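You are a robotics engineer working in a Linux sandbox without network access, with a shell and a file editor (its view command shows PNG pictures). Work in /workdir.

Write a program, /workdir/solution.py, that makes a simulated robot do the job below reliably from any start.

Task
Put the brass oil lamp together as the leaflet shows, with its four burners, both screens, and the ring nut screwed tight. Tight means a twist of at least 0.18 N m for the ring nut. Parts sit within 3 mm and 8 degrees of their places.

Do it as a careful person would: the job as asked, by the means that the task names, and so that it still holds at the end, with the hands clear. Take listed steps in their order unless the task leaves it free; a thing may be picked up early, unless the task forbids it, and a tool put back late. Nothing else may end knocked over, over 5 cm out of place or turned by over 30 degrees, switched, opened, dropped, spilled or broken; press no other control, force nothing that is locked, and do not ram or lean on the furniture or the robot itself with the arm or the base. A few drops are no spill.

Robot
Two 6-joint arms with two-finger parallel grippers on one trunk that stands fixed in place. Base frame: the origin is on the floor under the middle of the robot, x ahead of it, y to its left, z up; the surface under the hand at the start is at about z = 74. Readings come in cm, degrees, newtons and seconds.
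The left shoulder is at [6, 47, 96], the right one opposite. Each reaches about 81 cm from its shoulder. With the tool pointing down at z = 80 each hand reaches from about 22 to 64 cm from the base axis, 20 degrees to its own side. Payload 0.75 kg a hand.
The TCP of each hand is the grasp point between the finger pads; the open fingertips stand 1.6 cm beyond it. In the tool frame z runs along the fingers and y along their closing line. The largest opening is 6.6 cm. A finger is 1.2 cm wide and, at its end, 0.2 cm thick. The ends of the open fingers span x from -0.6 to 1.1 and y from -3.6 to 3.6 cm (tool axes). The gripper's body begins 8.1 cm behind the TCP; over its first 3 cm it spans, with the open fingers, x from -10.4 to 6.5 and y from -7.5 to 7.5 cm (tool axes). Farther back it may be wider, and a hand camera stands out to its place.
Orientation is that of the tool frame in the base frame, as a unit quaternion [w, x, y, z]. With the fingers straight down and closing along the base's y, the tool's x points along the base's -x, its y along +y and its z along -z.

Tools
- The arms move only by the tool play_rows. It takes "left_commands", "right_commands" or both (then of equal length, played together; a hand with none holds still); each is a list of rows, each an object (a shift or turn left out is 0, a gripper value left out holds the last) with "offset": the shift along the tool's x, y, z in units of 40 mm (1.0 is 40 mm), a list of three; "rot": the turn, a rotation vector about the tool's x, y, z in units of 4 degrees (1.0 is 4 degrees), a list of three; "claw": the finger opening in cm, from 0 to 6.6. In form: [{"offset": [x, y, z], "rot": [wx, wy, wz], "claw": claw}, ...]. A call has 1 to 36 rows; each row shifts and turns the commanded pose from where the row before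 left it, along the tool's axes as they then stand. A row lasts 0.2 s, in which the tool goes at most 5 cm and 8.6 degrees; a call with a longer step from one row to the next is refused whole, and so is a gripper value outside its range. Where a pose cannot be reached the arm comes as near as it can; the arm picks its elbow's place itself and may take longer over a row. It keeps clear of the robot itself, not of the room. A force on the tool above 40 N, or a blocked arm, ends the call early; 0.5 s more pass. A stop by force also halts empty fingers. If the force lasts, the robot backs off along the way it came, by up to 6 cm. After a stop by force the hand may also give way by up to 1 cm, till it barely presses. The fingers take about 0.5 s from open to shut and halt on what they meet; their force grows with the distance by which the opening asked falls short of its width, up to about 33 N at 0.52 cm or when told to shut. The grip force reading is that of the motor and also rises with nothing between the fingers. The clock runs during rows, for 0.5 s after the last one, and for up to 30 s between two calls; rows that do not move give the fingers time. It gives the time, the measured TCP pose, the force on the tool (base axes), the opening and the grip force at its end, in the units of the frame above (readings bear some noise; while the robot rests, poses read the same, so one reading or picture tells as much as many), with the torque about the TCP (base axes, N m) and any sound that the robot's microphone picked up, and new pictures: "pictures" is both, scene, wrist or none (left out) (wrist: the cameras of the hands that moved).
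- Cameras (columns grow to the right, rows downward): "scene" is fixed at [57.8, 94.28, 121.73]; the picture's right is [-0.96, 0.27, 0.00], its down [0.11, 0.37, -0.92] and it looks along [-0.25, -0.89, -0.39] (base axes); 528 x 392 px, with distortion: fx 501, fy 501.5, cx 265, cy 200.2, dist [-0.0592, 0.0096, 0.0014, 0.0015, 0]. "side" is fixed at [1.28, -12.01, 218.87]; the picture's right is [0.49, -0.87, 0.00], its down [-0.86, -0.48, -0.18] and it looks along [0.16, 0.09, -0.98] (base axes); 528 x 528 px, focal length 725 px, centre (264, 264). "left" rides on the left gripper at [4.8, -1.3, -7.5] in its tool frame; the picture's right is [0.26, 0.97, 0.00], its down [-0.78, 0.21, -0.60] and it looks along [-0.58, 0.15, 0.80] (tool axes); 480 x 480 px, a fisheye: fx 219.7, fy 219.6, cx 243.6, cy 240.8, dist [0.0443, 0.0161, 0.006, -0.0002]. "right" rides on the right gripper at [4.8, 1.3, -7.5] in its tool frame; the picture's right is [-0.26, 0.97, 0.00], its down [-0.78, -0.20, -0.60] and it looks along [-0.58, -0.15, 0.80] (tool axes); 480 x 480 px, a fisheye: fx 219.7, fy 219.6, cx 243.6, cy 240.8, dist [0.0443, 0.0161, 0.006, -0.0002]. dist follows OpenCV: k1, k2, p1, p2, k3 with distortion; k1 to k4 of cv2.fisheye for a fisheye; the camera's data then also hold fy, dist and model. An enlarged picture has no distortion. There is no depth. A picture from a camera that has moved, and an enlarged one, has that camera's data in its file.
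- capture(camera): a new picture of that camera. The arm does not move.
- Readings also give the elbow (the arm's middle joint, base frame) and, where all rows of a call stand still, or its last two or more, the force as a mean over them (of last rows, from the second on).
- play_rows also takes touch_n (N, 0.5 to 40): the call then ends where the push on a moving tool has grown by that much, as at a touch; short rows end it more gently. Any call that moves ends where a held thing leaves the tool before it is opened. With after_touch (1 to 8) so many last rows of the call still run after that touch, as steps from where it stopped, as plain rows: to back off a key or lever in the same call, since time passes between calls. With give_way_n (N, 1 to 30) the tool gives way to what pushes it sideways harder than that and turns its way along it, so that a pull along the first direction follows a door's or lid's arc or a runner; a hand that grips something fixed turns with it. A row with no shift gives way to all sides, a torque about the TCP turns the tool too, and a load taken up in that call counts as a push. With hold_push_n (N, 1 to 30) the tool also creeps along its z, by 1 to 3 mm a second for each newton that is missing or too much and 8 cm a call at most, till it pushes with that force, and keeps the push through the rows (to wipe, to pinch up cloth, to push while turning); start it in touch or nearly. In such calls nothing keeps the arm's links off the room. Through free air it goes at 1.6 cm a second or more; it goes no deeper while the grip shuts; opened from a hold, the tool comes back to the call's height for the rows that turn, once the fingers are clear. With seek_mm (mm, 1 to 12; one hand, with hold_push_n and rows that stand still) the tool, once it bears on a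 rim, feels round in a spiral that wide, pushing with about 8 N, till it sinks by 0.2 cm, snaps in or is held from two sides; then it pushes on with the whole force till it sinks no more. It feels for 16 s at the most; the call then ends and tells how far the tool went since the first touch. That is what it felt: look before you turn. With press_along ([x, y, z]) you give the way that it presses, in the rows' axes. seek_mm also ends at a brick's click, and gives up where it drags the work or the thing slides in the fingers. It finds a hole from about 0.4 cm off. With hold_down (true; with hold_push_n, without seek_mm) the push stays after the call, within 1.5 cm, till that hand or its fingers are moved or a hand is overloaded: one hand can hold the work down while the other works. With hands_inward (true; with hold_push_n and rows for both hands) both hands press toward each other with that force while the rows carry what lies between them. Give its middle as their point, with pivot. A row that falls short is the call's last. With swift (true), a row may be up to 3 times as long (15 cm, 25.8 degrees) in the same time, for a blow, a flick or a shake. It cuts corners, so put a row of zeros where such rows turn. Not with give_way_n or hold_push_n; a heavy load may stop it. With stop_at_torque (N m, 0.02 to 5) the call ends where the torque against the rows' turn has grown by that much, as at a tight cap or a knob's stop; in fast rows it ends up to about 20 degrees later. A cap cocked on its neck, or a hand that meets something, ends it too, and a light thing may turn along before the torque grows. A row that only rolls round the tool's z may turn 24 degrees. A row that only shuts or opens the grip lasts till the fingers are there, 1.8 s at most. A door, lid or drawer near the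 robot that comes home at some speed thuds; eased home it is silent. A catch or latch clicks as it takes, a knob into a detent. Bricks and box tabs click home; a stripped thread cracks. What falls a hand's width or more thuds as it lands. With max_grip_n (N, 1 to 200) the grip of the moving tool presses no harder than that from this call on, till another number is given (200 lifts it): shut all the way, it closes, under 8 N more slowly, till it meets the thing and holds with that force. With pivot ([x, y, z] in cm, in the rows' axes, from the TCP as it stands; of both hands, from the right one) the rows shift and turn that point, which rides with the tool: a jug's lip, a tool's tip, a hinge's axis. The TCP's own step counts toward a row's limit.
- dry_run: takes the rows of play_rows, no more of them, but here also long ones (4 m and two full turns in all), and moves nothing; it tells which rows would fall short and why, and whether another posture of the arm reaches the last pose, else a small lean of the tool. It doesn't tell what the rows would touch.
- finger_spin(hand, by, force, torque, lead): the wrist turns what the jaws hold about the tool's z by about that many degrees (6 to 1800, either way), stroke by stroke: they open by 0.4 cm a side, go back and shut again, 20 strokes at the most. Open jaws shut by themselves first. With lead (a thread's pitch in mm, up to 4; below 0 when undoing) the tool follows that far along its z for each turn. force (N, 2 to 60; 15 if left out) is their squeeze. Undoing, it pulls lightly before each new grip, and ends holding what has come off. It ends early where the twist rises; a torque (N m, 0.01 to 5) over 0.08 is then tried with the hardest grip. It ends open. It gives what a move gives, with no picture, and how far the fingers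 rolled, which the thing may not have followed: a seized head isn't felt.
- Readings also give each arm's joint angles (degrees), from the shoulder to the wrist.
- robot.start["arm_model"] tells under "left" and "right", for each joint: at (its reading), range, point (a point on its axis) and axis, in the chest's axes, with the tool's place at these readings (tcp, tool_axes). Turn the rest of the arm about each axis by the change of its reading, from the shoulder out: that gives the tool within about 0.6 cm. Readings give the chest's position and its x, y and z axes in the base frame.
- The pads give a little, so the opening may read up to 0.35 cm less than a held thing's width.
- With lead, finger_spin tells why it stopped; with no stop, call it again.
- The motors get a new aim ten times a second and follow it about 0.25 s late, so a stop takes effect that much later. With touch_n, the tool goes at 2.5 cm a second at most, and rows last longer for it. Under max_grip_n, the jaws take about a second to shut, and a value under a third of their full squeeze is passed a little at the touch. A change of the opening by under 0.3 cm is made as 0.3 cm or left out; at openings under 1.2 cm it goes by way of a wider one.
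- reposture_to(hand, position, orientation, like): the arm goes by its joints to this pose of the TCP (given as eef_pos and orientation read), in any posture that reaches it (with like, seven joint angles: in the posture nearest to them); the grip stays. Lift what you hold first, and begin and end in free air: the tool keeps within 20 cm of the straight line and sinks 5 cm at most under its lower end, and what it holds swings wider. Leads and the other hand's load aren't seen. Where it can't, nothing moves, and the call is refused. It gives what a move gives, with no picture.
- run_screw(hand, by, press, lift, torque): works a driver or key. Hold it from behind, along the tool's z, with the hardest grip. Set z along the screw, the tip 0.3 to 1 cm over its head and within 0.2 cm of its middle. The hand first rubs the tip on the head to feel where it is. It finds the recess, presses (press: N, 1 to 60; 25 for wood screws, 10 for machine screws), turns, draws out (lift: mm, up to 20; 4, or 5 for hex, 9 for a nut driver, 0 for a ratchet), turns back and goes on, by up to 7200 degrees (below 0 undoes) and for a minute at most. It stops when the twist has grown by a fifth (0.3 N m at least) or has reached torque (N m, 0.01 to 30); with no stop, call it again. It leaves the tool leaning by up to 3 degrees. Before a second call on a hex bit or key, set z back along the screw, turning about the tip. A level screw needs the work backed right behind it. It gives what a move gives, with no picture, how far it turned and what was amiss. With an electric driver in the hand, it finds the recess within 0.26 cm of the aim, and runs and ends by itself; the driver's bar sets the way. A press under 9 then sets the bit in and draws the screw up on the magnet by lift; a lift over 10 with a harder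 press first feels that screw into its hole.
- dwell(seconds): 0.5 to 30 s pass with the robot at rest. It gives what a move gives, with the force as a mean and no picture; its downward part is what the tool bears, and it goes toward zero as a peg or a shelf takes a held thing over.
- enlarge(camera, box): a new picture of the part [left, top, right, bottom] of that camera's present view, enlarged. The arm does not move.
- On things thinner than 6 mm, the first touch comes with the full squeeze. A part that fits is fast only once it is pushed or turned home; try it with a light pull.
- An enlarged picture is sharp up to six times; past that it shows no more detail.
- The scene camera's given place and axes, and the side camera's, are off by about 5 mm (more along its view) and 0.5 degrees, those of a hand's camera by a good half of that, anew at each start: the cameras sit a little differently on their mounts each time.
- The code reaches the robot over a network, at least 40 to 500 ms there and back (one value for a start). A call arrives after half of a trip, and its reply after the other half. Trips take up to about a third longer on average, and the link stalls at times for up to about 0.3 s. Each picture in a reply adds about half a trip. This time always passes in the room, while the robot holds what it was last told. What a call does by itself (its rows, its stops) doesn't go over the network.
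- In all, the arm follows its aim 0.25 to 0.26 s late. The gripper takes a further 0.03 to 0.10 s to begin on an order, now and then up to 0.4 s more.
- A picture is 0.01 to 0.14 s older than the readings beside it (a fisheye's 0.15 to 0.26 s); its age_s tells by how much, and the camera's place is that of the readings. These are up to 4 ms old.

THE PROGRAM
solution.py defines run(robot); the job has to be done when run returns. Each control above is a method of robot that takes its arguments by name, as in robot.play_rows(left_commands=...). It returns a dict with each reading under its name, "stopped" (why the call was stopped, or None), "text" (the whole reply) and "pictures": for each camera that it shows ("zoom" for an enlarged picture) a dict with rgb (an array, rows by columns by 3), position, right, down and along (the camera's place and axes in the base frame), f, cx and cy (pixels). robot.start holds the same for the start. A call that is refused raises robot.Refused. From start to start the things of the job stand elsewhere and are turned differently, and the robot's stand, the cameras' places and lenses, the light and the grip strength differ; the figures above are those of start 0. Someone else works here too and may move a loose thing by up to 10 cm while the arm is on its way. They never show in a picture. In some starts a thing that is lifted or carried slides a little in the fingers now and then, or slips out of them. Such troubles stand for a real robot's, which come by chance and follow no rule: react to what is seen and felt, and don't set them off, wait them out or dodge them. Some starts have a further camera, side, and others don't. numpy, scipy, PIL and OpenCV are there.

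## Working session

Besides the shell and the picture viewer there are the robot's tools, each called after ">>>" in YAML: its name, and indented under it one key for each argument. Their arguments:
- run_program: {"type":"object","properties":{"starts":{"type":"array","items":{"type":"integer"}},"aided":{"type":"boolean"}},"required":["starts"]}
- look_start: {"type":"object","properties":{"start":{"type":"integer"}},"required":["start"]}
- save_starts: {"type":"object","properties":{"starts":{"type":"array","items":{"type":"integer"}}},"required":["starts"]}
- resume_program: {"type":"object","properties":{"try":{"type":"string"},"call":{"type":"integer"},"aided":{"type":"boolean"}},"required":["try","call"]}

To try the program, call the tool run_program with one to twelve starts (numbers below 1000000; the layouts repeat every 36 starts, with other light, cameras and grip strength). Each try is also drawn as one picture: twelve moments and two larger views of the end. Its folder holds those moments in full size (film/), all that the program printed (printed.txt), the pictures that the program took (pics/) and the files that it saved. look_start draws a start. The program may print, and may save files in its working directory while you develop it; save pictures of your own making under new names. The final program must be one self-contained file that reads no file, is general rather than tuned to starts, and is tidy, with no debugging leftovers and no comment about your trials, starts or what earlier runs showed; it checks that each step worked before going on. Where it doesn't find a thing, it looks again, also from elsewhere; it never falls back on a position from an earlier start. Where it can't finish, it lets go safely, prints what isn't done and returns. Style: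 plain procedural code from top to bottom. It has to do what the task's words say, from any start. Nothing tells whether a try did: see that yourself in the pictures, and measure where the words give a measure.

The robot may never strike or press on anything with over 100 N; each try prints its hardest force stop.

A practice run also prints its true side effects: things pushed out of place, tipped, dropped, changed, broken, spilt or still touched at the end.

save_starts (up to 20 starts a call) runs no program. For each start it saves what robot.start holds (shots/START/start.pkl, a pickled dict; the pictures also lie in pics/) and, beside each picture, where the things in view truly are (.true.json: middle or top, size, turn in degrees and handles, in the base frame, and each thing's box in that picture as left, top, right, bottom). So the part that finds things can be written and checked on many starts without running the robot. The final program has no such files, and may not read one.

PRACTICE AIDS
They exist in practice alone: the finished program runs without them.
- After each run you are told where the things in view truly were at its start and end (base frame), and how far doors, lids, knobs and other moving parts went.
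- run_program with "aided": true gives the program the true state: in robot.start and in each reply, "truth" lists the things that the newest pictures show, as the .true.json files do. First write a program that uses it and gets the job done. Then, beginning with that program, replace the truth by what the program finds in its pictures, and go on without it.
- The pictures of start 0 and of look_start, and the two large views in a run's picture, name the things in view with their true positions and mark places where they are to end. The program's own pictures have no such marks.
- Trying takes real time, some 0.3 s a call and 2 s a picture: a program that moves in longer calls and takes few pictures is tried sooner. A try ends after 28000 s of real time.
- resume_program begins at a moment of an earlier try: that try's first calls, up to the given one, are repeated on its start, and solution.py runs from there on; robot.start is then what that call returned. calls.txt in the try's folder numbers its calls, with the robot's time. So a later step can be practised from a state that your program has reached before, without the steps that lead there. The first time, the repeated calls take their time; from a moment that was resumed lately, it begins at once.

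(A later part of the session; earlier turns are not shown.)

>>> save_starts:
  starts: [2020,2021,2022,2023,2024,2025,2026,2027,2028,2029,2030,2031,2032,2033,2034,2035,2036,2037,2038,2039]

```text
shots/2020: start.pkl, pics/000_scene.true.json, pics/000_right.true.json, pics/000_left.true.json, pics/000_side.true.json
shots/2021: start.pkl, pics/000_scene.true.json, pics/000_right.true.json, pics/000_left.true.json, pics/000_side.true.json
shots/2022: start.pkl, pics/000_scene.true.json, pics/000_right.true.json, pics/000_left.true.json, pics/000_side.true.json
shots/2023: start.pkl, pics/000_scene.true.json, pics/000_right.true.json, pics/000_left.true.json, pics/000_side.true.json
shots/2024: start.pkl, pics/000_scene.true.json, pics/000_right.true.json, pics/000_left.true.json, pics/000_side.true.json
shots/2025: start.pkl, pics/000_scene.true.json, pics/000_right.true.json, pics/000_left.true.json, pics/000_side.true.json
shots/2026: start.pkl, pics/000_scene.true.json, pics/000_right.true.json, pics/000_left.true.json, pics/000_side.true.json
shots/2027: start.pkl, pics/000_scene.true.json, pics/000_right.true.json, pics/000_left.true.json, pics/000_side.true.json
shots/2028: start.pkl, pics/000_scene.true.json, pics/000_right.true.json, pics/000_left.true.json, pics/000_side.true.json
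shots/2029: start.pkl, pics/000_scene.true.json, pics/000_right.true.json, pics/000_left.true.json, pics/000_side.true.json
shots/2030: start.pkl, pics/000_scene.true.json, pics/000_right.true.json, pics/000_left.true.json, pics/000_side.true.json
shots/2031: start.pkl, pics/000_scene.true.json, pics/000_right.true.json, pics/000_left.true.json, pics/000_side.true.json
shots/2032: start.pkl, pics/000_scene.true.json, pics/000_right.true.json, pics/000_left.true.json, pics/000_side.true.json
shots/2033: start.pkl, pics/000_scene.true.json, pics/000_right.true.json, pics/000_left.true.json, pics/000_side.true.json
shots/2034: start.pkl, pics/000_scene.true.json, pics/000_right.true.json, pics/000_left.true.json, pics/000_side.true.json
shots/2035: start.pkl, pics/000_scene.true.json, pics/000_right.true.json, pics/000_left.true.json, pics/000_side.true.json
shots/2036: start.pkl, pics/000_scene.true.json, pics/000_right.true.json, pics/000_left.true.json, pics/000_side.true.json
shots/2037: start.pkl, pics/000_scene.true.json, pics/000_right.true.json, pics/000_left.true.json, pics/000_side.true.json
shots/2038: start.pkl, pics/000_scene.true.json, pics/000_right.true.json, pics/000_left.true.json, pics/000_side.true.json
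shots/2039: start.pkl, pics/000_scene.true.json, pics/000_right.true.json, pics/000_left.true.json, pics/000_side.true.json
```

>>> save_starts:
  starts: [2040,2041,2042,2043,2044,2045,2046,2047,2048,2049,2050,2051,2052,2053,2054,2055,2056,2057,2058,2059]

```text
shots/2040: start.pkl, pics/000_scene.true.json, pics/000_right.true.json, pics/000_left.true.json, pics/000_side.true.json
shots/2041: start.pkl, pics/000_scene.true.json, pics/000_right.true.json, pics/000_left.true.json, pics/000_side.true.json
shots/2042: start.pkl, pics/000_scene.true.json, pics/000_right.true.json, pics/000_left.true.json, pics/000_side.true.json
shots/2043: start.pkl, pics/000_scene.true.json, pics/000_right.true.json, pics/000_left.true.json, pics/000_side.true.json
shots/2044: start.pkl, pics/000_scene.true.json, pics/000_right.true.json, pics/000_left.true.json, pics/000_side.true.json
shots/2045: start.pkl, pics/000_scene.true.json, pics/000_right.true.json, pics/000_left.true.json, pics/000_side.true.json
shots/2046: start.pkl, pics/000_scene.true.json, pics/000_right.true.json, pics/000_left.true.json, pics/000_side.true.json
shots/2047: start.pkl, pics/000_scene.true.json, pics/000_right.true.json, pics/000_left.true.json, pics/000_side.true.json
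shots/2048: start.pkl, pics/000_scene.true.json, pics/000_right.true.json, pics/000_left.true.json, pics/000_side.true.json
shots/2049: start.pkl, pics/000_scene.true.json, pics/000_right.true.json, pics/000_left.true.json, pics/000_side.true.json
shots/2050: start.pkl, pics/000_scene.true.json, pics/000_right.true.json, pics/000_left.true.json, pics/000_side.true.json
shots/2051: start.pkl, pics/000_scene.true.json, pics/000_right.true.json, pics/000_left.true.json, pics/000_side.true.json
shots/2052: start.pkl, pics/000_scene.true.json, pics/000_right.true.json, pics/000_left.true.json, pics/000_side.true.json
shots/2053: start.pkl, pics/000_scene.true.json, pics/000_right.true.json, pics/000_left.true.json, pics/000_side.true.json
shots/2054: start.pkl, pics/000_scene.true.json, pics/000_right.true.json, pics/000_left.true.json, pics/000_side.true.json
shots/2055: start.pkl, pics/000_scene.true.json, pics/000_right.true.json, pics/000_left.true.json, pics/000_side.true.json
shots/2056: start.pkl, pics/000_scene.true.json, pics/000_right.true.json, pics/000_left.true.json, pics/000_side.true.json
shots/2057: start.pkl, pics/000_scene.true.json, pics/000_right.true.json, pics/000_left.true.json, pics/000_side.true.json
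shots/2058: start.pkl, pics/000_scene.true.json, pics/000_right.true.json, pics/000_left.true.json, pics/000_side.true.json
shots/2059: start.pkl, pics/000_scene.true.json, pics/000_right.true.json, pics/000_left.true.json, pics/000_side.true.json
```

>>> save_starts:
  starts: [2060,2061,2062,2063,2064,2065,2066,2067,2068,2069,2070,2071,2072,2073,2074,2075,2076,2077,2078,2079]

```text
shots/2060: start.pkl, pics/000_scene.true.json, pics/000_right.true.json, pics/000_left.true.json, pics/000_side.true.json
shots/2061: start.pkl, pics/000_scene.true.json, pics/000_right.true.json, pics/000_left.true.json, pics/000_side.true.json
shots/2062: start.pkl, pics/000_scene.true.json, pics/000_right.true.json, pics/000_left.true.json, pics/000_side.true.json
shots/2063: start.pkl, pics/000_scene.true.json, pics/000_right.true.json, pics/000_left.true.json, pics/000_side.true.json
shots/2064: start.pkl, pics/000_scene.true.json, pics/000_right.true.json, pics/000_left.true.json, pics/000_side.true.json
shots/2065: start.pkl, pics/000_scene.true.json, pics/000_right.true.json, pics/000_left.true.json, pics/000_side.true.json
shots/2066: start.pkl, pics/000_scene.true.json, pics/000_right.true.json, pics/000_left.true.json, pics/000_side.true.json
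shots/2067: start.pkl, pics/000_scene.true.json, pics/000_right.true.json, pics/000_left.true.json, pics/000_side.true.json
shots/2068: start.pkl, pics/000_scene.true.json, pics/000_right.true.json, pics/000_left.true.json, pics/000_side.true.json
shots/2069: start.pkl, pics/000_scene.true.json, pics/000_right.true.json, pics/000_left.true.json, pics/000_side.true.json
shots/2070: start.pkl, pics/000_scene.true.json, pics/000_right.true.json, pics/000_left.true.json, pics/000_side.true.json
shots/2071: start.pkl, pics/000_scene.true.json, pics/000_right.true.json, pics/000_left.true.json, pics/000_side.true.json
shots/2072: start.pkl, pics/000_scene.true.json, pics/000_right.true.json, pics/000_left.true.json, pics/000_side.true.json
shots/2073: start.pkl, pics/000_scene.true.json, pics/000_right.true.json, pics/000_left.true.json, pics/000_side.true.json
shots/2074: start.pkl, pics/000_scene.true.json, pics/000_right.true.json, pics/000_left.true.json, pics/000_side.true.json
shots/2075: start.pkl, pics/000_scene.true.json, pics/000_right.true.json, pics/000_left.true.json, pics/000_side.true.json
shots/2076: start.pkl, pics/000_scene.true.json, pics/000_right.true.json, pics/000_left.true.json, pics/000_side.true.json
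shots/2077: start.pkl, pics/000_scene.true.json, pics/000_right.true.json, pics/000_left.true.json, pics/000_side.true.json
shots/2078: start.pkl, pics/000_scene.true.json, pics/000_right.true.json, pics/000_left.true.json, pics/000_side.true.json
shots/2079: start.pkl, pics/000_scene.true.json, pics/000_right.true.json, pics/000_left.true.json, pics/000_side.true.json
```

>>> save_starts:
  starts: [2080,2081,2082,2083,2084,2085,2086,2087,2088,2089,2090,2091,2092,2093,2094,2095,2096,2097,2098,2099]

```text
shots/2080: start.pkl, pics/000_scene.true.json, pics/000_right.true.json, pics/000_left.true.json, pics/000_side.true.json
shots/2081: start.pkl, pics/000_scene.true.json, pics/000_right.true.json, pics/000_left.true.json, pics/000_side.true.json
shots/2082: start.pkl, pics/000_scene.true.json, pics/000_right.true.json, pics/000_left.true.json, pics/000_side.true.json
shots/2083: start.pkl, pics/000_scene.true.json, pics/000_right.true.json, pics/000_left.true.json, pics/000_side.true.json
shots/2084: start.pkl, pics/000_scene.true.json, pics/000_right.true.json, pics/000_left.true.json, pics/000_side.true.json
shots/2085: start.pkl, pics/000_scene.true.json, pics/000_right.true.json, pics/000_left.true.json, pics/000_side.true.json
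shots/2086: start.pkl, pics/000_scene.true.json, pics/000_right.true.json, pics/000_left.true.json, pics/000_side.true.json
shots/2087: start.pkl, pics/000_scene.true.json, pics/000_right.true.json, pics/000_left.true.json, pics/000_side.true.json
shots/2088: start.pkl, pics/000_scene.true.json, pics/000_right.true.json, pics/000_left.true.json, pics/000_side.true.json
shots/2089: start.pkl, pics/000_scene.true.json, pics/000_right.true.json, pics/000_left.true.json, pics/000_side.true.json
shots/2090: start.pkl, pics/000_scene.true.json, pics/000_right.true.json, pics/000_left.true.json, pics/000_side.true.json
shots/2091: start.pkl, pics/000_scene.true.json, pics/000_right.true.json, pics/000_left.true.json, pics/000_side.true.json
shots/2092: start.pkl, pics/000_scene.true.json, pics/000_right.true.json, pics/000_left.true.json, pics/000_side.true.json
shots/2093: start.pkl, pics/000_scene.true.json, pics/000_right.true.json, pics/000_left.true.json, pics/000_side.true.json
shots/2094: start.pkl, pics/000_scene.true.json, pics/000_right.true.json, pics/000_left.true.json, pics/000_side.true.json
shots/2095: start.pkl, pics/000_scene.true.json, pics/000_right.true.json, pics/000_left.true.json, pics/000_side.true.json
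shots/2096: start.pkl, pics/000_scene.true.json, pics/000_right.true.json, pics/000_left.true.json, pics/000_side.true.json
shots/2097: start.pkl, pics/000_scene.true.json, pics/000_right.true.json, pics/000_left.true.json, pics/000_side.true.json
shots/2098: start.pkl, pics/000_scene.true.json, pics/000_right.true.json, pics/000_left.true.json, pics/000_side.true.json
shots/2099: start.pkl, pics/000_scene.true.json, pics/000_right.true.json, pics/000_left.true.json, pics/000_side.true.json
```

>>> save_starts:
  starts: [2100,2101,2102,2103,2104,2105,2106,2107,2108,2109,2110,2111,2112,2113,2114,2115,2116,2117,2118,2119]

```text
shots/2100: start.pkl, pics/000_scene.true.json, pics/000_right.true.json, pics/000_left.true.json, pics/000_side.true.json
shots/2101: start.pkl, pics/000_scene.true.json, pics/000_right.true.json, pics/000_left.true.json, pics/000_side.true.json
shots/2102: start.pkl, pics/000_scene.true.json, pics/000_right.true.json, pics/000_left.true.json, pics/000_side.true.json
shots/2103: start.pkl, pics/000_scene.true.json, pics/000_right.true.json, pics/000_left.true.json, pics/000_side.true.json
shots/2104: start.pkl, pics/000_scene.true.json, pics/000_right.true.json, pics/000_left.true.json, pics/000_side.true.json
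shots/2105: start.pkl, pics/000_scene.true.json, pics/000_right.true.json, pics/000_left.true.json, pics/000_side.true.json
shots/2106: start.pkl, pics/000_scene.true.json, pics/000_right.true.json, pics/000_left.true.json, pics/000_side.true.json
shots/2107: start.pkl, pics/000_scene.true.json, pics/000_right.true.json, pics/000_left.true.json, pics/000_side.true.json
shots/2108: start.pkl, pics/000_scene.true.json, pics/000_right.true.json, pics/000_left.true.json, pics/000_side.true.json
shots/2109: start.pkl, pics/000_scene.true.json, pics/000_right.true.json, pics/000_left.true.json, pics/000_side.true.json
shots/2110: start.pkl, pics/000_scene.true.json, pics/000_right.true.json, pics/000_left.true.json, pics/000_side.true.json
shots/2111: start.pkl, pics/000_scene.true.json, pics/000_right.true.json, pics/000_left.true.json, pics/000_side.true.json
shots/2112: start.pkl, pics/000_scene.true.json, pics/000_right.true.json, pics/000_left.true.json, pics/000_side.true.json
shots/2113: start.pkl, pics/000_scene.true.json, pics/000_right.true.json, pics/000_left.true.json, pics/000_side.true.json
shots/2114: start.pkl, pics/000_scene.true.json, pics/000_right.true.json, pics/000_left.true.json, pics/000_side.true.json
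shots/2115: start.pkl, pics/000_scene.true.json, pics/000_right.true.json, pics/000_left.true.json, pics/000_side.true.json
shots/2116: start.pkl, pics/000_scene.true.json, pics/000_right.true.json, pics/000_left.true.json, pics/000_side.true.json
shots/2117: start.pkl, pics/000_scene.true.json, pics/000_right.true.json, pics/000_left.true.json, pics/000_side.true.json
shots/2118: start.pkl, pics/000_scene.true.json, pics/000_right.true.json, pics/000_left.true.json, pics/000_side.true.json
shots/2119: start.pkl, pics/000_scene.true.json, pics/000_right.true.json, pics/000_left.true.json, pics/000_side.true.json
```

```bash
cd /workdir/src; ls -la; cat build.sh; wc -l *.py; ls /workdir/runs | tail -15
```

```text
total 184
drwxr-xr-x 2 agent agent  4096 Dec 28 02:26 .
drwxr-xr-x 8 agent agent  4096 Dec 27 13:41 ..
-rw-r--r-- 1 agent agent 11304 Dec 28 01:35 a_geometry.py
-rw-r--r-- 1 agent agent  4991 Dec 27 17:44 b_filter.py
-rwxr-xr-x 1 agent agent   232 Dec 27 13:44 build.sh
-rw-r--r-- 1 agent agent 19142 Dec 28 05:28 c_vision.py
-rw-r--r-- 1 agent agent 12404 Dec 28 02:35 d_motion.py
-rw-r--r-- 1 agent agent 11427 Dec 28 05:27 e_survey.py
-rw-r--r-- 1 agent agent 16383 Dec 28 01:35 f_plan.py
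-rw-r--r-- 1 agent agent 21390 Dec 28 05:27 g_handle.py
-rw-r--r-- 1 agent agent  3904 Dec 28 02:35 h_main.py
-rw-r--r-- 1 agent agent  3102 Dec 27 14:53 x_cal.py
-rw-r--r-- 1 agent agent   990 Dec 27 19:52 x_dry.py
-rw-r--r-- 1 agent agent  1528 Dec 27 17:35 x_fr.py
-rw-r--r-- 1 agent agent   986 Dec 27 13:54 x_hand.py
-rw-r--r-- 1 agent agent   920 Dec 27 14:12 x_j1.py
-rw-r--r-- 1 agent agent  1643 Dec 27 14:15 x_j2.py
-rw-r--r-- 1 agent agent   787 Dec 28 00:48 x_res.py
-rw-r--r-- 1 agent agent   270 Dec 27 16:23 x_run.py
-rw-r--r-- 1 agent agent   323 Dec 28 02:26 x_stop.py
-rw-r--r-- 1 agent agent   371 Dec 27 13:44 x_survey.py
-rw-r--r-- 1 agent agent   905 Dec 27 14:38 x_t1.py
-rw-r--r-- 1 agent agent  4579 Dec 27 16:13 x_t2.py
-rw-r--r-- 1 agent agent  7813 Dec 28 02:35 z_debug.py
#!/bin/bash
cd /workdir/src; cat [a-h]_*.py > /workdir/solution.py
if [ -n "$1" ]; then cat z_debug.py $1 >> /workdir/solution.py; fi
python -c "import ast;ast.parse(open('/workdir/solution.py').read())"; wc -l /workdir/solution.py
   254 a_geometry.py
   125 b_filter.py
   356 c_vision.py
   250 d_motion.py
   213 e_survey.py
   306 f_plan.py
   473 g_handle.py
   107 h_main.py
    44 x_cal.py
    20 x_dry.py
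    24 x_fr.py
    13 x_hand.py
    14 x_j1.py
    21 x_j2.py
    15 x_res.py
     7 x_run.py
    10 x_stop.py
     7 x_survey.py
    17 x_t1.py
    72 x_t2.py
   126 z_debug.py
  2474 total
042_start1010
042_start1011
043_start1009
044_start79
044_start80
044_start81
044_start82
044_start83
044_start84
044_start85
044_start86
044_start87
044_start88
044_start89
044_start90
```

```bash
cd /workdir/src; ./build.sh; awk 'length > 120 {print FILENAME": "FNR": "length}' ../solution.py; sed -n 1,420p ../solution.py
```

```text
2084 /workdir/solution.py
../solution.py: 421: 121
"""Puts the brass oil lamp together with two arms and their hand cameras.

Lengths are in cm and angles in radians unless degrees are named. Poses are 4 x 4 matrices.
One Kalman filter holds the arms' joint offsets, the camera mounts and the pose of every part;
it is fed by fitting the parts' outlines to the edges in enlarged pictures.
"""
from itertools import product

import cv2
import numpy as np
from scipy.spatial.transform import Rotation

TABLE = 74.0
HANDS = ("left", "right")
OTHER = {"left": "right", "right": "left"}
OPEN = 6.6


class Trouble(Exception):
    """A step did not work out."""


# ---------------------------------------------------------------- poses

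def rot_x(a):
    return np.array([[1, 0, 0], [0, np.cos(a), -np.sin(a)], [0, np.sin(a), np.cos(a)]])


def rot_y(a):
    return np.array([[np.cos(a), 0, np.sin(a)], [0, 1, 0], [-np.sin(a), 0, np.cos(a)]])


def rot_z(a):
    return np.array([[np.cos(a), -np.sin(a), 0], [np.sin(a), np.cos(a), 0], [0, 0, 1]])


def rotation(vector):
    return cv2.Rodrigues(np.array(vector, float))[0]


def rotation_vector(matrix):
    return Rotation.from_matrix(matrix).as_rotvec()


def frame(position=(0, 0, 0), axes=np.eye(3)):
    pose = np.eye(4)
    pose[:3, :3], pose[:3, 3] = axes, position
    return pose


def inverse(pose):
    return frame(-pose[:3, :3].T @ pose[:3, 3], pose[:3, :3].T)


def apply(pose, points):
    return np.asarray(points) @ pose[:3, :3].T + pose[:3, 3]


def nudged(pose, twist):
    """The pose shifted by twist[:3] and turned about its own origin by twist[3:]."""
    return frame(pose[:3, 3] + twist[:3], rotation(twist[3:]) @ pose[:3, :3])


def difference(to, start):
    return np.r_[to[:3, 3] - start[:3, 3], rotation_vector(to[:3, :3] @ start[:3, :3].T)]


def raised(pose, height):
    return frame(pose[:3, 3] + (0, 0, height), pose[:3, :3])


def turned(degrees):
    return frame(axes=rot_z(np.radians(degrees)))


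def pointing(azimuth, tilt):
    """Tool axes that lean by tilt degrees from straight down toward the azimuth, the jaws level."""
    return rot_z(np.radians(azimuth)) @ rot_y(np.pi - np.radians(tilt))


def heading(vector):
    return np.degrees(np.arctan2(vector[1], vector[0]))


def unit(vectors):
    return vectors / (np.linalg.norm(vectors, axis=-1, keepdims=True) + 1e-12)


def length(vector):
    return float(np.linalg.norm(vector))


# ---------------------------------------------------------------- arms

SHOULDER = {"left": np.array([6.0, 47, 96]), "right": np.array([6.0, -47, 96])}
UPPER_ARM, FOREARM, WRIST_TO_TCP, ELBOW_BEND = 30.59, 30.0, 19.97, np.radians(11.31)
LOWEST = np.radians([-150, -100, 20, -150, 12, -171])
HIGHEST = np.radians([150, 69.3, 170, 150, 123, 171])


def arm_frames(hand, q):
    """The frames of the six joints, and last that of the tool."""
    waist = rot_z(q[0])
    elbow = SHOULDER[hand] + waist @ rot_y(q[1] + ELBOW_BEND)[:, 2] * UPPER_ARM
    forearm = waist @ rot_y(q[1] + q[2])
    wrist = elbow + forearm[:, 2] * FOREARM
    rolled = forearm @ rot_z(q[3])
    tool = rolled @ rot_y(q[4]) @ rot_z(q[5])
    points = np.array([SHOULDER[hand], SHOULDER[hand], elbow, elbow, wrist, wrist])
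    axes = np.array([waist[:, 2], waist[:, 1], waist[:, 1], forearm[:, 2], rolled[:, 1], tool[:, 2]])
    return points, axes, frame(wrist + tool[:, 2] * WRIST_TO_TCP, tool)


def forward(hand, q):
    return arm_frames(hand, q)[2]


def solve_joints(hand, tool):
    """Joint angles for a tool pose, or None if the wrist is too far away."""
    wrist = tool[:3, 3] - tool[:3, 2] * WRIST_TO_TCP - SHOULDER[hand]
    reach = length(wrist)
    if not 5 < reach < UPPER_ARM + FOREARM:
        return None
    waist = np.arctan2(wrist[1], wrist[0])
    at_shoulder = np.arccos((UPPER_ARM ** 2 + reach ** 2 - FOREARM ** 2) / (2 * UPPER_ARM * reach))
    at_elbow = np.arccos((UPPER_ARM ** 2 + FOREARM ** 2 - reach ** 2) / (2 * UPPER_ARM * FOREARM))
    shoulder = np.arctan2(np.hypot(wrist[0], wrist[1]), wrist[2]) - at_shoulder - ELBOW_BEND
    elbow = np.pi - at_elbow + ELBOW_BEND
    rest = (rot_z(waist) @ rot_y(shoulder + elbow)).T @ tool[:3, :3]
    return np.array([waist, shoulder, elbow, np.arctan2(rest[1, 2], rest[0, 2]),
                     np.arccos(np.clip(rest[2, 2], -1, 1)), np.arctan2(rest[2, 1], -rest[2, 0])])


# ---------------------------------------------------------------- shapes

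def lathe(profile, sides=32, at=(0, 0, 0)):
    angles = np.arange(sides) * 2 * np.pi / sides
    return np.array([np.c_[r * np.cos(angles), r * np.sin(angles), np.full(sides, z)] for r, z in profile]) + at


def bored(profile, sides=32):
    """A turned part with the hole for the lamp's rod."""
    return lathe([(0.44, 1), (0.44, 0), *profile, (0.44, profile[-1][1]), (0.44, 1)], sides)


def prism(sections):
    """Rectangles (x0, x1, y0, y1) stacked at heights z."""
    return np.array([[(x1, y1, z), (x0, y1, z), (x0, y0, z), (x1, y0, z)] for x0, x1, y0, y1, z in sections], float)


def block(x0, x1, y0, y1, z0, z1):
    x, y = (x0 + x1) / 2, (y0 + y1) / 2
    return prism([(x, x, y, y, z0), (x0, x1, y0, y1, z0), (x0, x1, y0, y1, z1), (x, x, y, y, z1)])


def beam(sections):
    """A bar along x with sections (x, half width, bottom, top)."""
    return np.array([[(x, w, low), (x, w, high), (x, -w, high), (x, -w, low)] for x, w, low, high in sections], float)


def copies(solids, count):
    return [solid @ rot_z(2 * np.pi * k / count).T for k in range(count) for solid in solids]


def mesh(*solids):
    """Quads, edges and surface points of solids that are given as stacked rings."""
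    vertices, faces, edges, beside = [], [], [], []
    for rings in solids:
        count, n = rings.shape[:2]
        first_vertex, first_face = len(vertices), len(faces)
        closed = np.allclose(rings[0], rings[-1])
        vertices += list(rings.reshape(-1, 3))
        for i in range(count - 1):
            for j in range(n):
                a, b, face = first_vertex + i * n + j, first_vertex + i * n + (j + 1) % n, first_face + i * n + j
                faces.append((a, b, b + n, a + n))
                edges.append((a, a + n))
                beside.append((face, first_face + i * n + (j - 1) % n))
                if i or closed:
                    edges.append((a, b))
                    beside.append((face, first_face + (i - 1) % (count - 1) * n + j))
    vertices, faces, edges, beside = map(np.array, (vertices, faces, edges, beside))
    quads = vertices[faces]
    areas = np.cross(quads[:, 2] - quads[:, 0], quads[:, 3] - quads[:, 1]) / 2
    normals, sizes = unit(areas), np.cumsum(np.linalg.norm(areas, axis=1))
    chosen = quads[np.searchsorted(sizes, np.linspace(0, sizes[-1], 402)[1:-1])]
    s, t = (np.arange(400)[:, None] * k % 1 for k in (0.755, 0.570))
    cloud = (chosen[:, 0] * (1 - s) + chosen[:, 1] * s) * (1 - t) + (chosen[:, 3] * (1 - s) + chosen[:, 2] * s) * t
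    middle = (vertices.max(0) + vertices.min(0)) / 2
    return {"vertices": vertices, "faces": faces, "edges": edges, "beside": beside, "normals": normals,
            "centres": quads.mean(1), "sharp": (normals[beside[:, 0]] * normals[beside[:, 1]]).sum(1) < 0.7,
            "cloud": cloud, "middle": middle, "radius": np.linalg.norm(vertices - middle, axis=1).max()}


ROD_TOP, SOCKET_RADIUS, SLOT_RADIUS = 21.1, 6.2, 7.5
SCREEN_HALF = [(0.8, 1.65), (2.0, 2.2), (2.8, 4.0), (2.7, 6.0), (1.4, 6.95)]
SCREEN_RIM = np.array(SCREEN_HALF + [(0, 7.3)] + [(-x, z) for x, z in SCREEN_HALF[::-1]])
SHAPES = {
    "foot": mesh(lathe([(0, 0), (6.2, 0), (6.2, 0.55), (1.6, 1.75), (1.6, 2.55), (0.39, 2.55)], 48),
                 lathe([(0.39, 2.55), (0.39, 8), (0.39, 14), (0.39, 20.65), (0.19, ROD_TOP), (0, ROD_TOP)], 16)),
    "stem": mesh(bored([(1.5, 0), (1.5, 0.39), (1.05, 0.75), (1.58, 1.29), (1.79, 1.84), (1.65, 2.6),
                        (0.83, 3.84), (1.39, 4.2), (1.39, 4.5)])),
    "dish": mesh(bored([(5.95, 0), (7.59, 0.9), (7.59, 1.1), (5.9, 0.3), (1.4, 0.3), (1.4, 0.4), (1.2, 0.6),
                        (1.2, 2.2), (1.4, 2.4)], 48)),
    "font": mesh(bored([(1.6, 0), (2.79, 0.66), (3.3, 2.05), (2.88, 2.92), (2.2, 3.3), (2.2, 4.2)]),
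                 *copies([lathe([(0, 1.78), (0.95, 1.78), (0.95, 3.1), (0.5, 3.1), (0.5, 2), (0, 2)], 20,
                                (SOCKET_RADIUS, 0, 0)),
                          beam([(2.4, 0.95, 0.77, 2.68), (5.45, 0.7, 1.61, 2.81)])], 4)),
    "lid": mesh(bored([(2.4, 0), (2.4, 0.8), (2.2, 1.14), (1.56, 1.56), (0.8, 1.75), (0.5, 1.8)])),
    "bracket": mesh(bored([(1.2, 0), (1.2, 1.5)]),
                    *copies([prism([(-a, a, -b, b, z) for a, b, z in [(0, 0, 0), (0.58, 1.18, 0), (0.58, 1.18, 1.41),
                                    (0.26, 0.86, 1.41), (0.26, 0.86, 0.3), (0, 0, 0.3)]]) + (SLOT_RADIUS, 0, 0),
                             beam([(1.1, 0.45, 0.05, 0.98), (6.92, 0.45, 0.05, 0.98)])], 2)),
    "spacer": mesh(bored([(1.1, 0), (1.1, 0.29), (0.9, 0.58), (1.39, 0.9), (1.39, 1.8), (0.9, 2.12),
                          (1.1, 2.41), (1.1, 2.7)])),
    "nut": mesh(lathe([(0, 1), (0.38, 1), (0.38, 0.2), (0.59, 0), (1.2, 0), (1.2, 1.5), (0.58, 2.08), (0, 2.08)], 12),
                lathe([(1.77 + 0.345 * np.cos(a), 0.345 * np.sin(a)) for a in np.linspace(0, 2 * np.pi, 13)], 28)
                @ rot_x(np.pi / 2).T + (0, 0, 3.9)),
    "burner": mesh(lathe([(0, 0), (0.29, 0), (0.46, 0.2), (0.46, 1.1), (0.8, 1.1), (0.8, 2.2), (0.45, 2.5),
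                          (0.26, 2.5), (0.26, 3.08), (0.18, 3.2), (0, 3.2)], 24)),
    "screen": mesh(np.array([np.insert((SCREEN_RIM - (0, 4.5)) * k + (0, 4.5), 1, y, axis=1)
                             for y, k in [(0.15, 0), (0.15, 1), (-0.15, 1), (-0.15, 0)]]),
                   block(-0.8, 0.8, -0.19, 0.19, 0, 2.2),
                   lathe([(0, -0.2), (0.8, -0.2), (0.8, 0.2), (0, 0.2)], 16) @ rot_x(np.pi / 2).T + (0, 0, 4.6)),
    "holder": mesh(block(-5.75, 5.75, -9.25, 9.25, 0, 1.7)),
    "leaflet": mesh(prism([(x, x + 0.3, -21, 21, z) for x, z in [(0, 0), (6, 8.8), (12, 17.6), (18, 26.5)]])),
}
ROUND = ("foot", "stem", "dish", "lid", "spacer", "burner")
SYMMETRY = {"font": 90, "bracket": 180, "nut": 180, "screen": 180}   # degrees after which the others look the same
COLOURS = {"lid": "copper", "screen": "screen", "holder": "wood", "leaflet": "paper", "fingers": "dark"}
SECOND_COLOURS = {"burner": "wick", "lid": "wood"}   # colours that a part also has, or seems to have at a grazing angle

# A finger as sections (x0, x1, inner face, outer face, z) in the tool frame, and the rest of the hand as boxes.
FINGER = [(-2.4, 2.2, 0.8, 2.9, -8.1), (-2.7, 3.1, 0.75, 2.9, -6.1), (-2.5, 3.0, 0.68, 2.9, -5.3),
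          (-2.13, 2.0, 0.56, 2.67, -4.0), (-0.11, 0.89, -0.01, 0.17, 1.6), (0.39, 0.39, 0.08, 0.08, 1.6)]
HAND_BOXES = [(-2.2, 2.2, -7.5, 7.5, -11, -8.1), (2, 6.5, -2.5, 2.5, -10, -7.3), (-10.2, -2, -2.4, 2.4, -11, -9.3),
              (-11.5, -2, -2.4, 2.4, -15, -11), (-3.8, 3.3, -3.3, 3.3, -23, -8.5)]


def fingers(width, sections):
    one = prism([(x0, x1, width / 2 + y0, width / 2 + y1, z) for x0, x1, y0, y1, z in sections])
    return [one, (one * (1, -1, 1))[:, ::-1]]


def kind(name):
    return name.split()[0]


def upright(pose):
    return pose[2, 2] > 0.9


def bottom(part, pose):
    return apply(pose, SHAPES[part]["vertices"])[:, 2].min()


# ---------------------------------------------------------------- what is known, and how well

NODES = {}   # name -> parent, pose in the parent's frame, and the six places it has in COVARIANCE
ARMS = {}    # hand -> readings, joint offsets and the pose last commanded
COVARIANCE = np.zeros((6 * 30, 6 * 30))


def spread(x, y, z, about_x, about_y, about_z):
    return np.r_[x, y, z, np.radians([about_x, about_y, about_z])]


STRAY = spread(0.12, 0.12, 0.12, 0.2, 0.2, 0.2)    # what joint offsets leave unexplained of a tool's pose
SLIDE = spread(0.03, 0.005, 0.03, 0.1, 0.7, 0.1)   # how a part may shift between the pads from one look to the next


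def pose_of(name):
    if name is None:
        return np.eye(4)
    node = NODES[name]
    if kind(name) == "joints":
        arm = ARMS[name.split()[1]]
        return forward(name.split()[1], arm["joints"] + arm["offsets"])
    return pose_of(node["parent"]) @ node["pose"]


def put(name, parent, pose, deviation):
    """Believe a thing to be at a pose in the room, tied to a parent, with deviations in the parent's axes."""
    used = {node["index"].start for other, node in NODES.items() if other != name}
    first = next(i for i in range(0, len(COVARIANCE), 6) if i not in used)
    index = slice(first, first + 6)
    NODES[name] = {"parent": parent, "pose": inverse(pose_of(parent)) @ pose, "index": index}
    COVARIANCE[index, :] = COVARIANCE[:, index] = 0
    loosen(name, deviation)


def loosen(name, deviation):
    index = NODES[name]["index"]
    COVARIANCE[index, index] += np.diag(np.square(deviation))


def sensitivity(name, point):
    """How the filter's unknowns shift and turn a point that rides with the node."""
    matrix = np.zeros((6, len(COVARIANCE)))
    while name is not None:
        node = NODES[name]
        if kind(name) == "joints":
            arm = ARMS[name.split()[1]]
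            points, axes, _ = arm_frames(name.split()[1], arm["joints"] + arm["offsets"])
            matrix[:, node["index"]] = np.c_[np.cross(axes, point - points), axes].T
        else:
            axes = pose_of(node["parent"])[:3, :3]
            lever = np.cross(axes.T, point - pose_of(name)[:3, 3]).T
            matrix[:, node["index"]] = np.block([[axes, lever], [np.zeros((3, 3)), axes]])
        name = node["parent"]
    return matrix


def believe(fit):
    """Take a fit into the filter."""
    cross = COVARIANCE @ fit["sensitivity"].T
    gain = np.linalg.inv(np.eye(6) + fit["information"] @ fit["sensitivity"] @ cross)
    change = cross @ gain @ fit["pull"]
    COVARIANCE[:] -= cross @ gain @ fit["information"] @ cross.T
    COVARIANCE[:] = (COVARIANCE + COVARIANCE.T) / 2
    for name, node in NODES.items():
        if kind(name) == "joints":
            ARMS[name.split()[1]]["offsets"] += change[node["index"]]
        else:
            node["pose"] = nudged(node["pose"], change[node["index"]])


def read_tool(reply, hand):
    w, x, y, z = reply[hand + "_orientation"]
    return frame(reply[hand + "_eef_pos"], Rotation.from_quat([x, y, z, w]).as_matrix())


def note(reply):
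    """Take over the readings. The farther an arm has moved, the less its last stray still holds."""
    for hand, arm in ARMS.items():
        joints = solve_joints(hand, read_tool(reply, hand))
        moved = np.abs(joints - arm["joints"]) @ (1, 1, 1, 0.4, 0.4, 0.2)
        kept = np.exp(-moved / 1.5 - min(10 * moved, 0.04))
        node = NODES[hand]
        node["pose"] = nudged(np.eye(4), kept * difference(node["pose"], np.eye(4)))
        COVARIANCE[node["index"], :] *= kept
        COVARIANCE[:, node["index"]] *= kept
        loosen(hand, STRAY * np.sqrt(1 - kept ** 2))
        arm.update(joints=joints, width=reply[hand + "_gripper_width"], angles=list(reply[hand + "_joint angles"]))
    return reply


def camera_pose(picture):
    left, _, right = np.linalg.svd(np.c_[picture["right"], picture["down"], picture["along"]])
    return frame(picture["position"], left @ right)


def begin(robot):
    NODES.clear()
    ARMS.clear()
    for hand in HANDS:
        tool, picture = read_tool(robot.start, hand), robot.start["pictures"][hand]
        ARMS[hand] = {"joints": solve_joints(hand, tool), "offsets": np.zeros(6), "command": tool, "lens": picture,
                      "sense": np.zeros(6), "lag": np.zeros((2, 6)), "adrift": True}
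        put("joints " + hand, None, np.eye(4), np.radians([1.2, 1.2, 1.2, 2.5, 2.5, 3]))
        put(hand, "joints " + hand, tool, STRAY)
        put("camera " + hand, hand, camera_pose(picture), spread(0.3, 0.3, 0.3, 0.3, 0.3, 0.3))
    note(robot.start)


def things():
    return [name for name in NODES if kind(name) in SHAPES]


def held(hand):
    return next((name for name in things() if NODES[name]["parent"] == hand), None)


def on_lamp(name):
    return name in NODES and NODES[name]["parent"] in ("foot", "font", "bracket")


def cloud_of(name, pose=None):
    return apply(pose_of(name) if pose is None else pose, SHAPES[kind(name)]["cloud"])


# ---------------------------------------------------------------- pictures

def fisheye_radius(picture, angle):
    return angle * np.polyval([*picture["dist"][::-1], 1], angle ** 2)


def pixels(picture, points):
    """Where points given in the camera's frame show in the picture."""
    x, y, z = np.atleast_2d(points).T
    if picture.get("model") == "fisheye":
        radius = np.hypot(x, y) + 1e-12
        scale = fisheye_radius(picture, np.arctan2(radius, z)) / radius
    else:
        scale = 1 / np.maximum(z, 1e-2)
    return np.c_[picture["cx"] - 0.5 + picture["f"] * x * scale,
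                 picture["cy"] - 0.5 + picture.get("fy", picture["f"]) * y * scale]


def rays(picture, places):
    """The directions, in the camera's frame, that places in the picture look along."""
    flat = (np.atleast_2d(places) + 0.5 - (picture["cx"], picture["cy"])) / picture["f"]
    if picture.get("model") != "fisheye":
        return unit(np.c_[flat, np.ones(len(flat))])
    angles = np.linspace(0, 1.5, 300)
    angle = np.interp(np.linalg.norm(flat, axis=1), fisheye_radius(picture, angles), angles)
    return np.c_[unit(flat) * np.sin(angle)[:, None], np.cos(angle)]


def inside(picture, places, border=3):
    return ((places > border) & (places < np.array(picture["rgb"].shape[1::-1]) - 1 - border)).all(1)


def step(value, softness):
    return 0.5 + 0.5 * np.tanh(value / softness / 2)


def white_balance(picture, hand):
    """The gains for red, green and blue that take a camera's colour cast off the grey of its own fingers."""
    view = inverse(pose_of("camera " + hand)) @ pose_of(hand)
```

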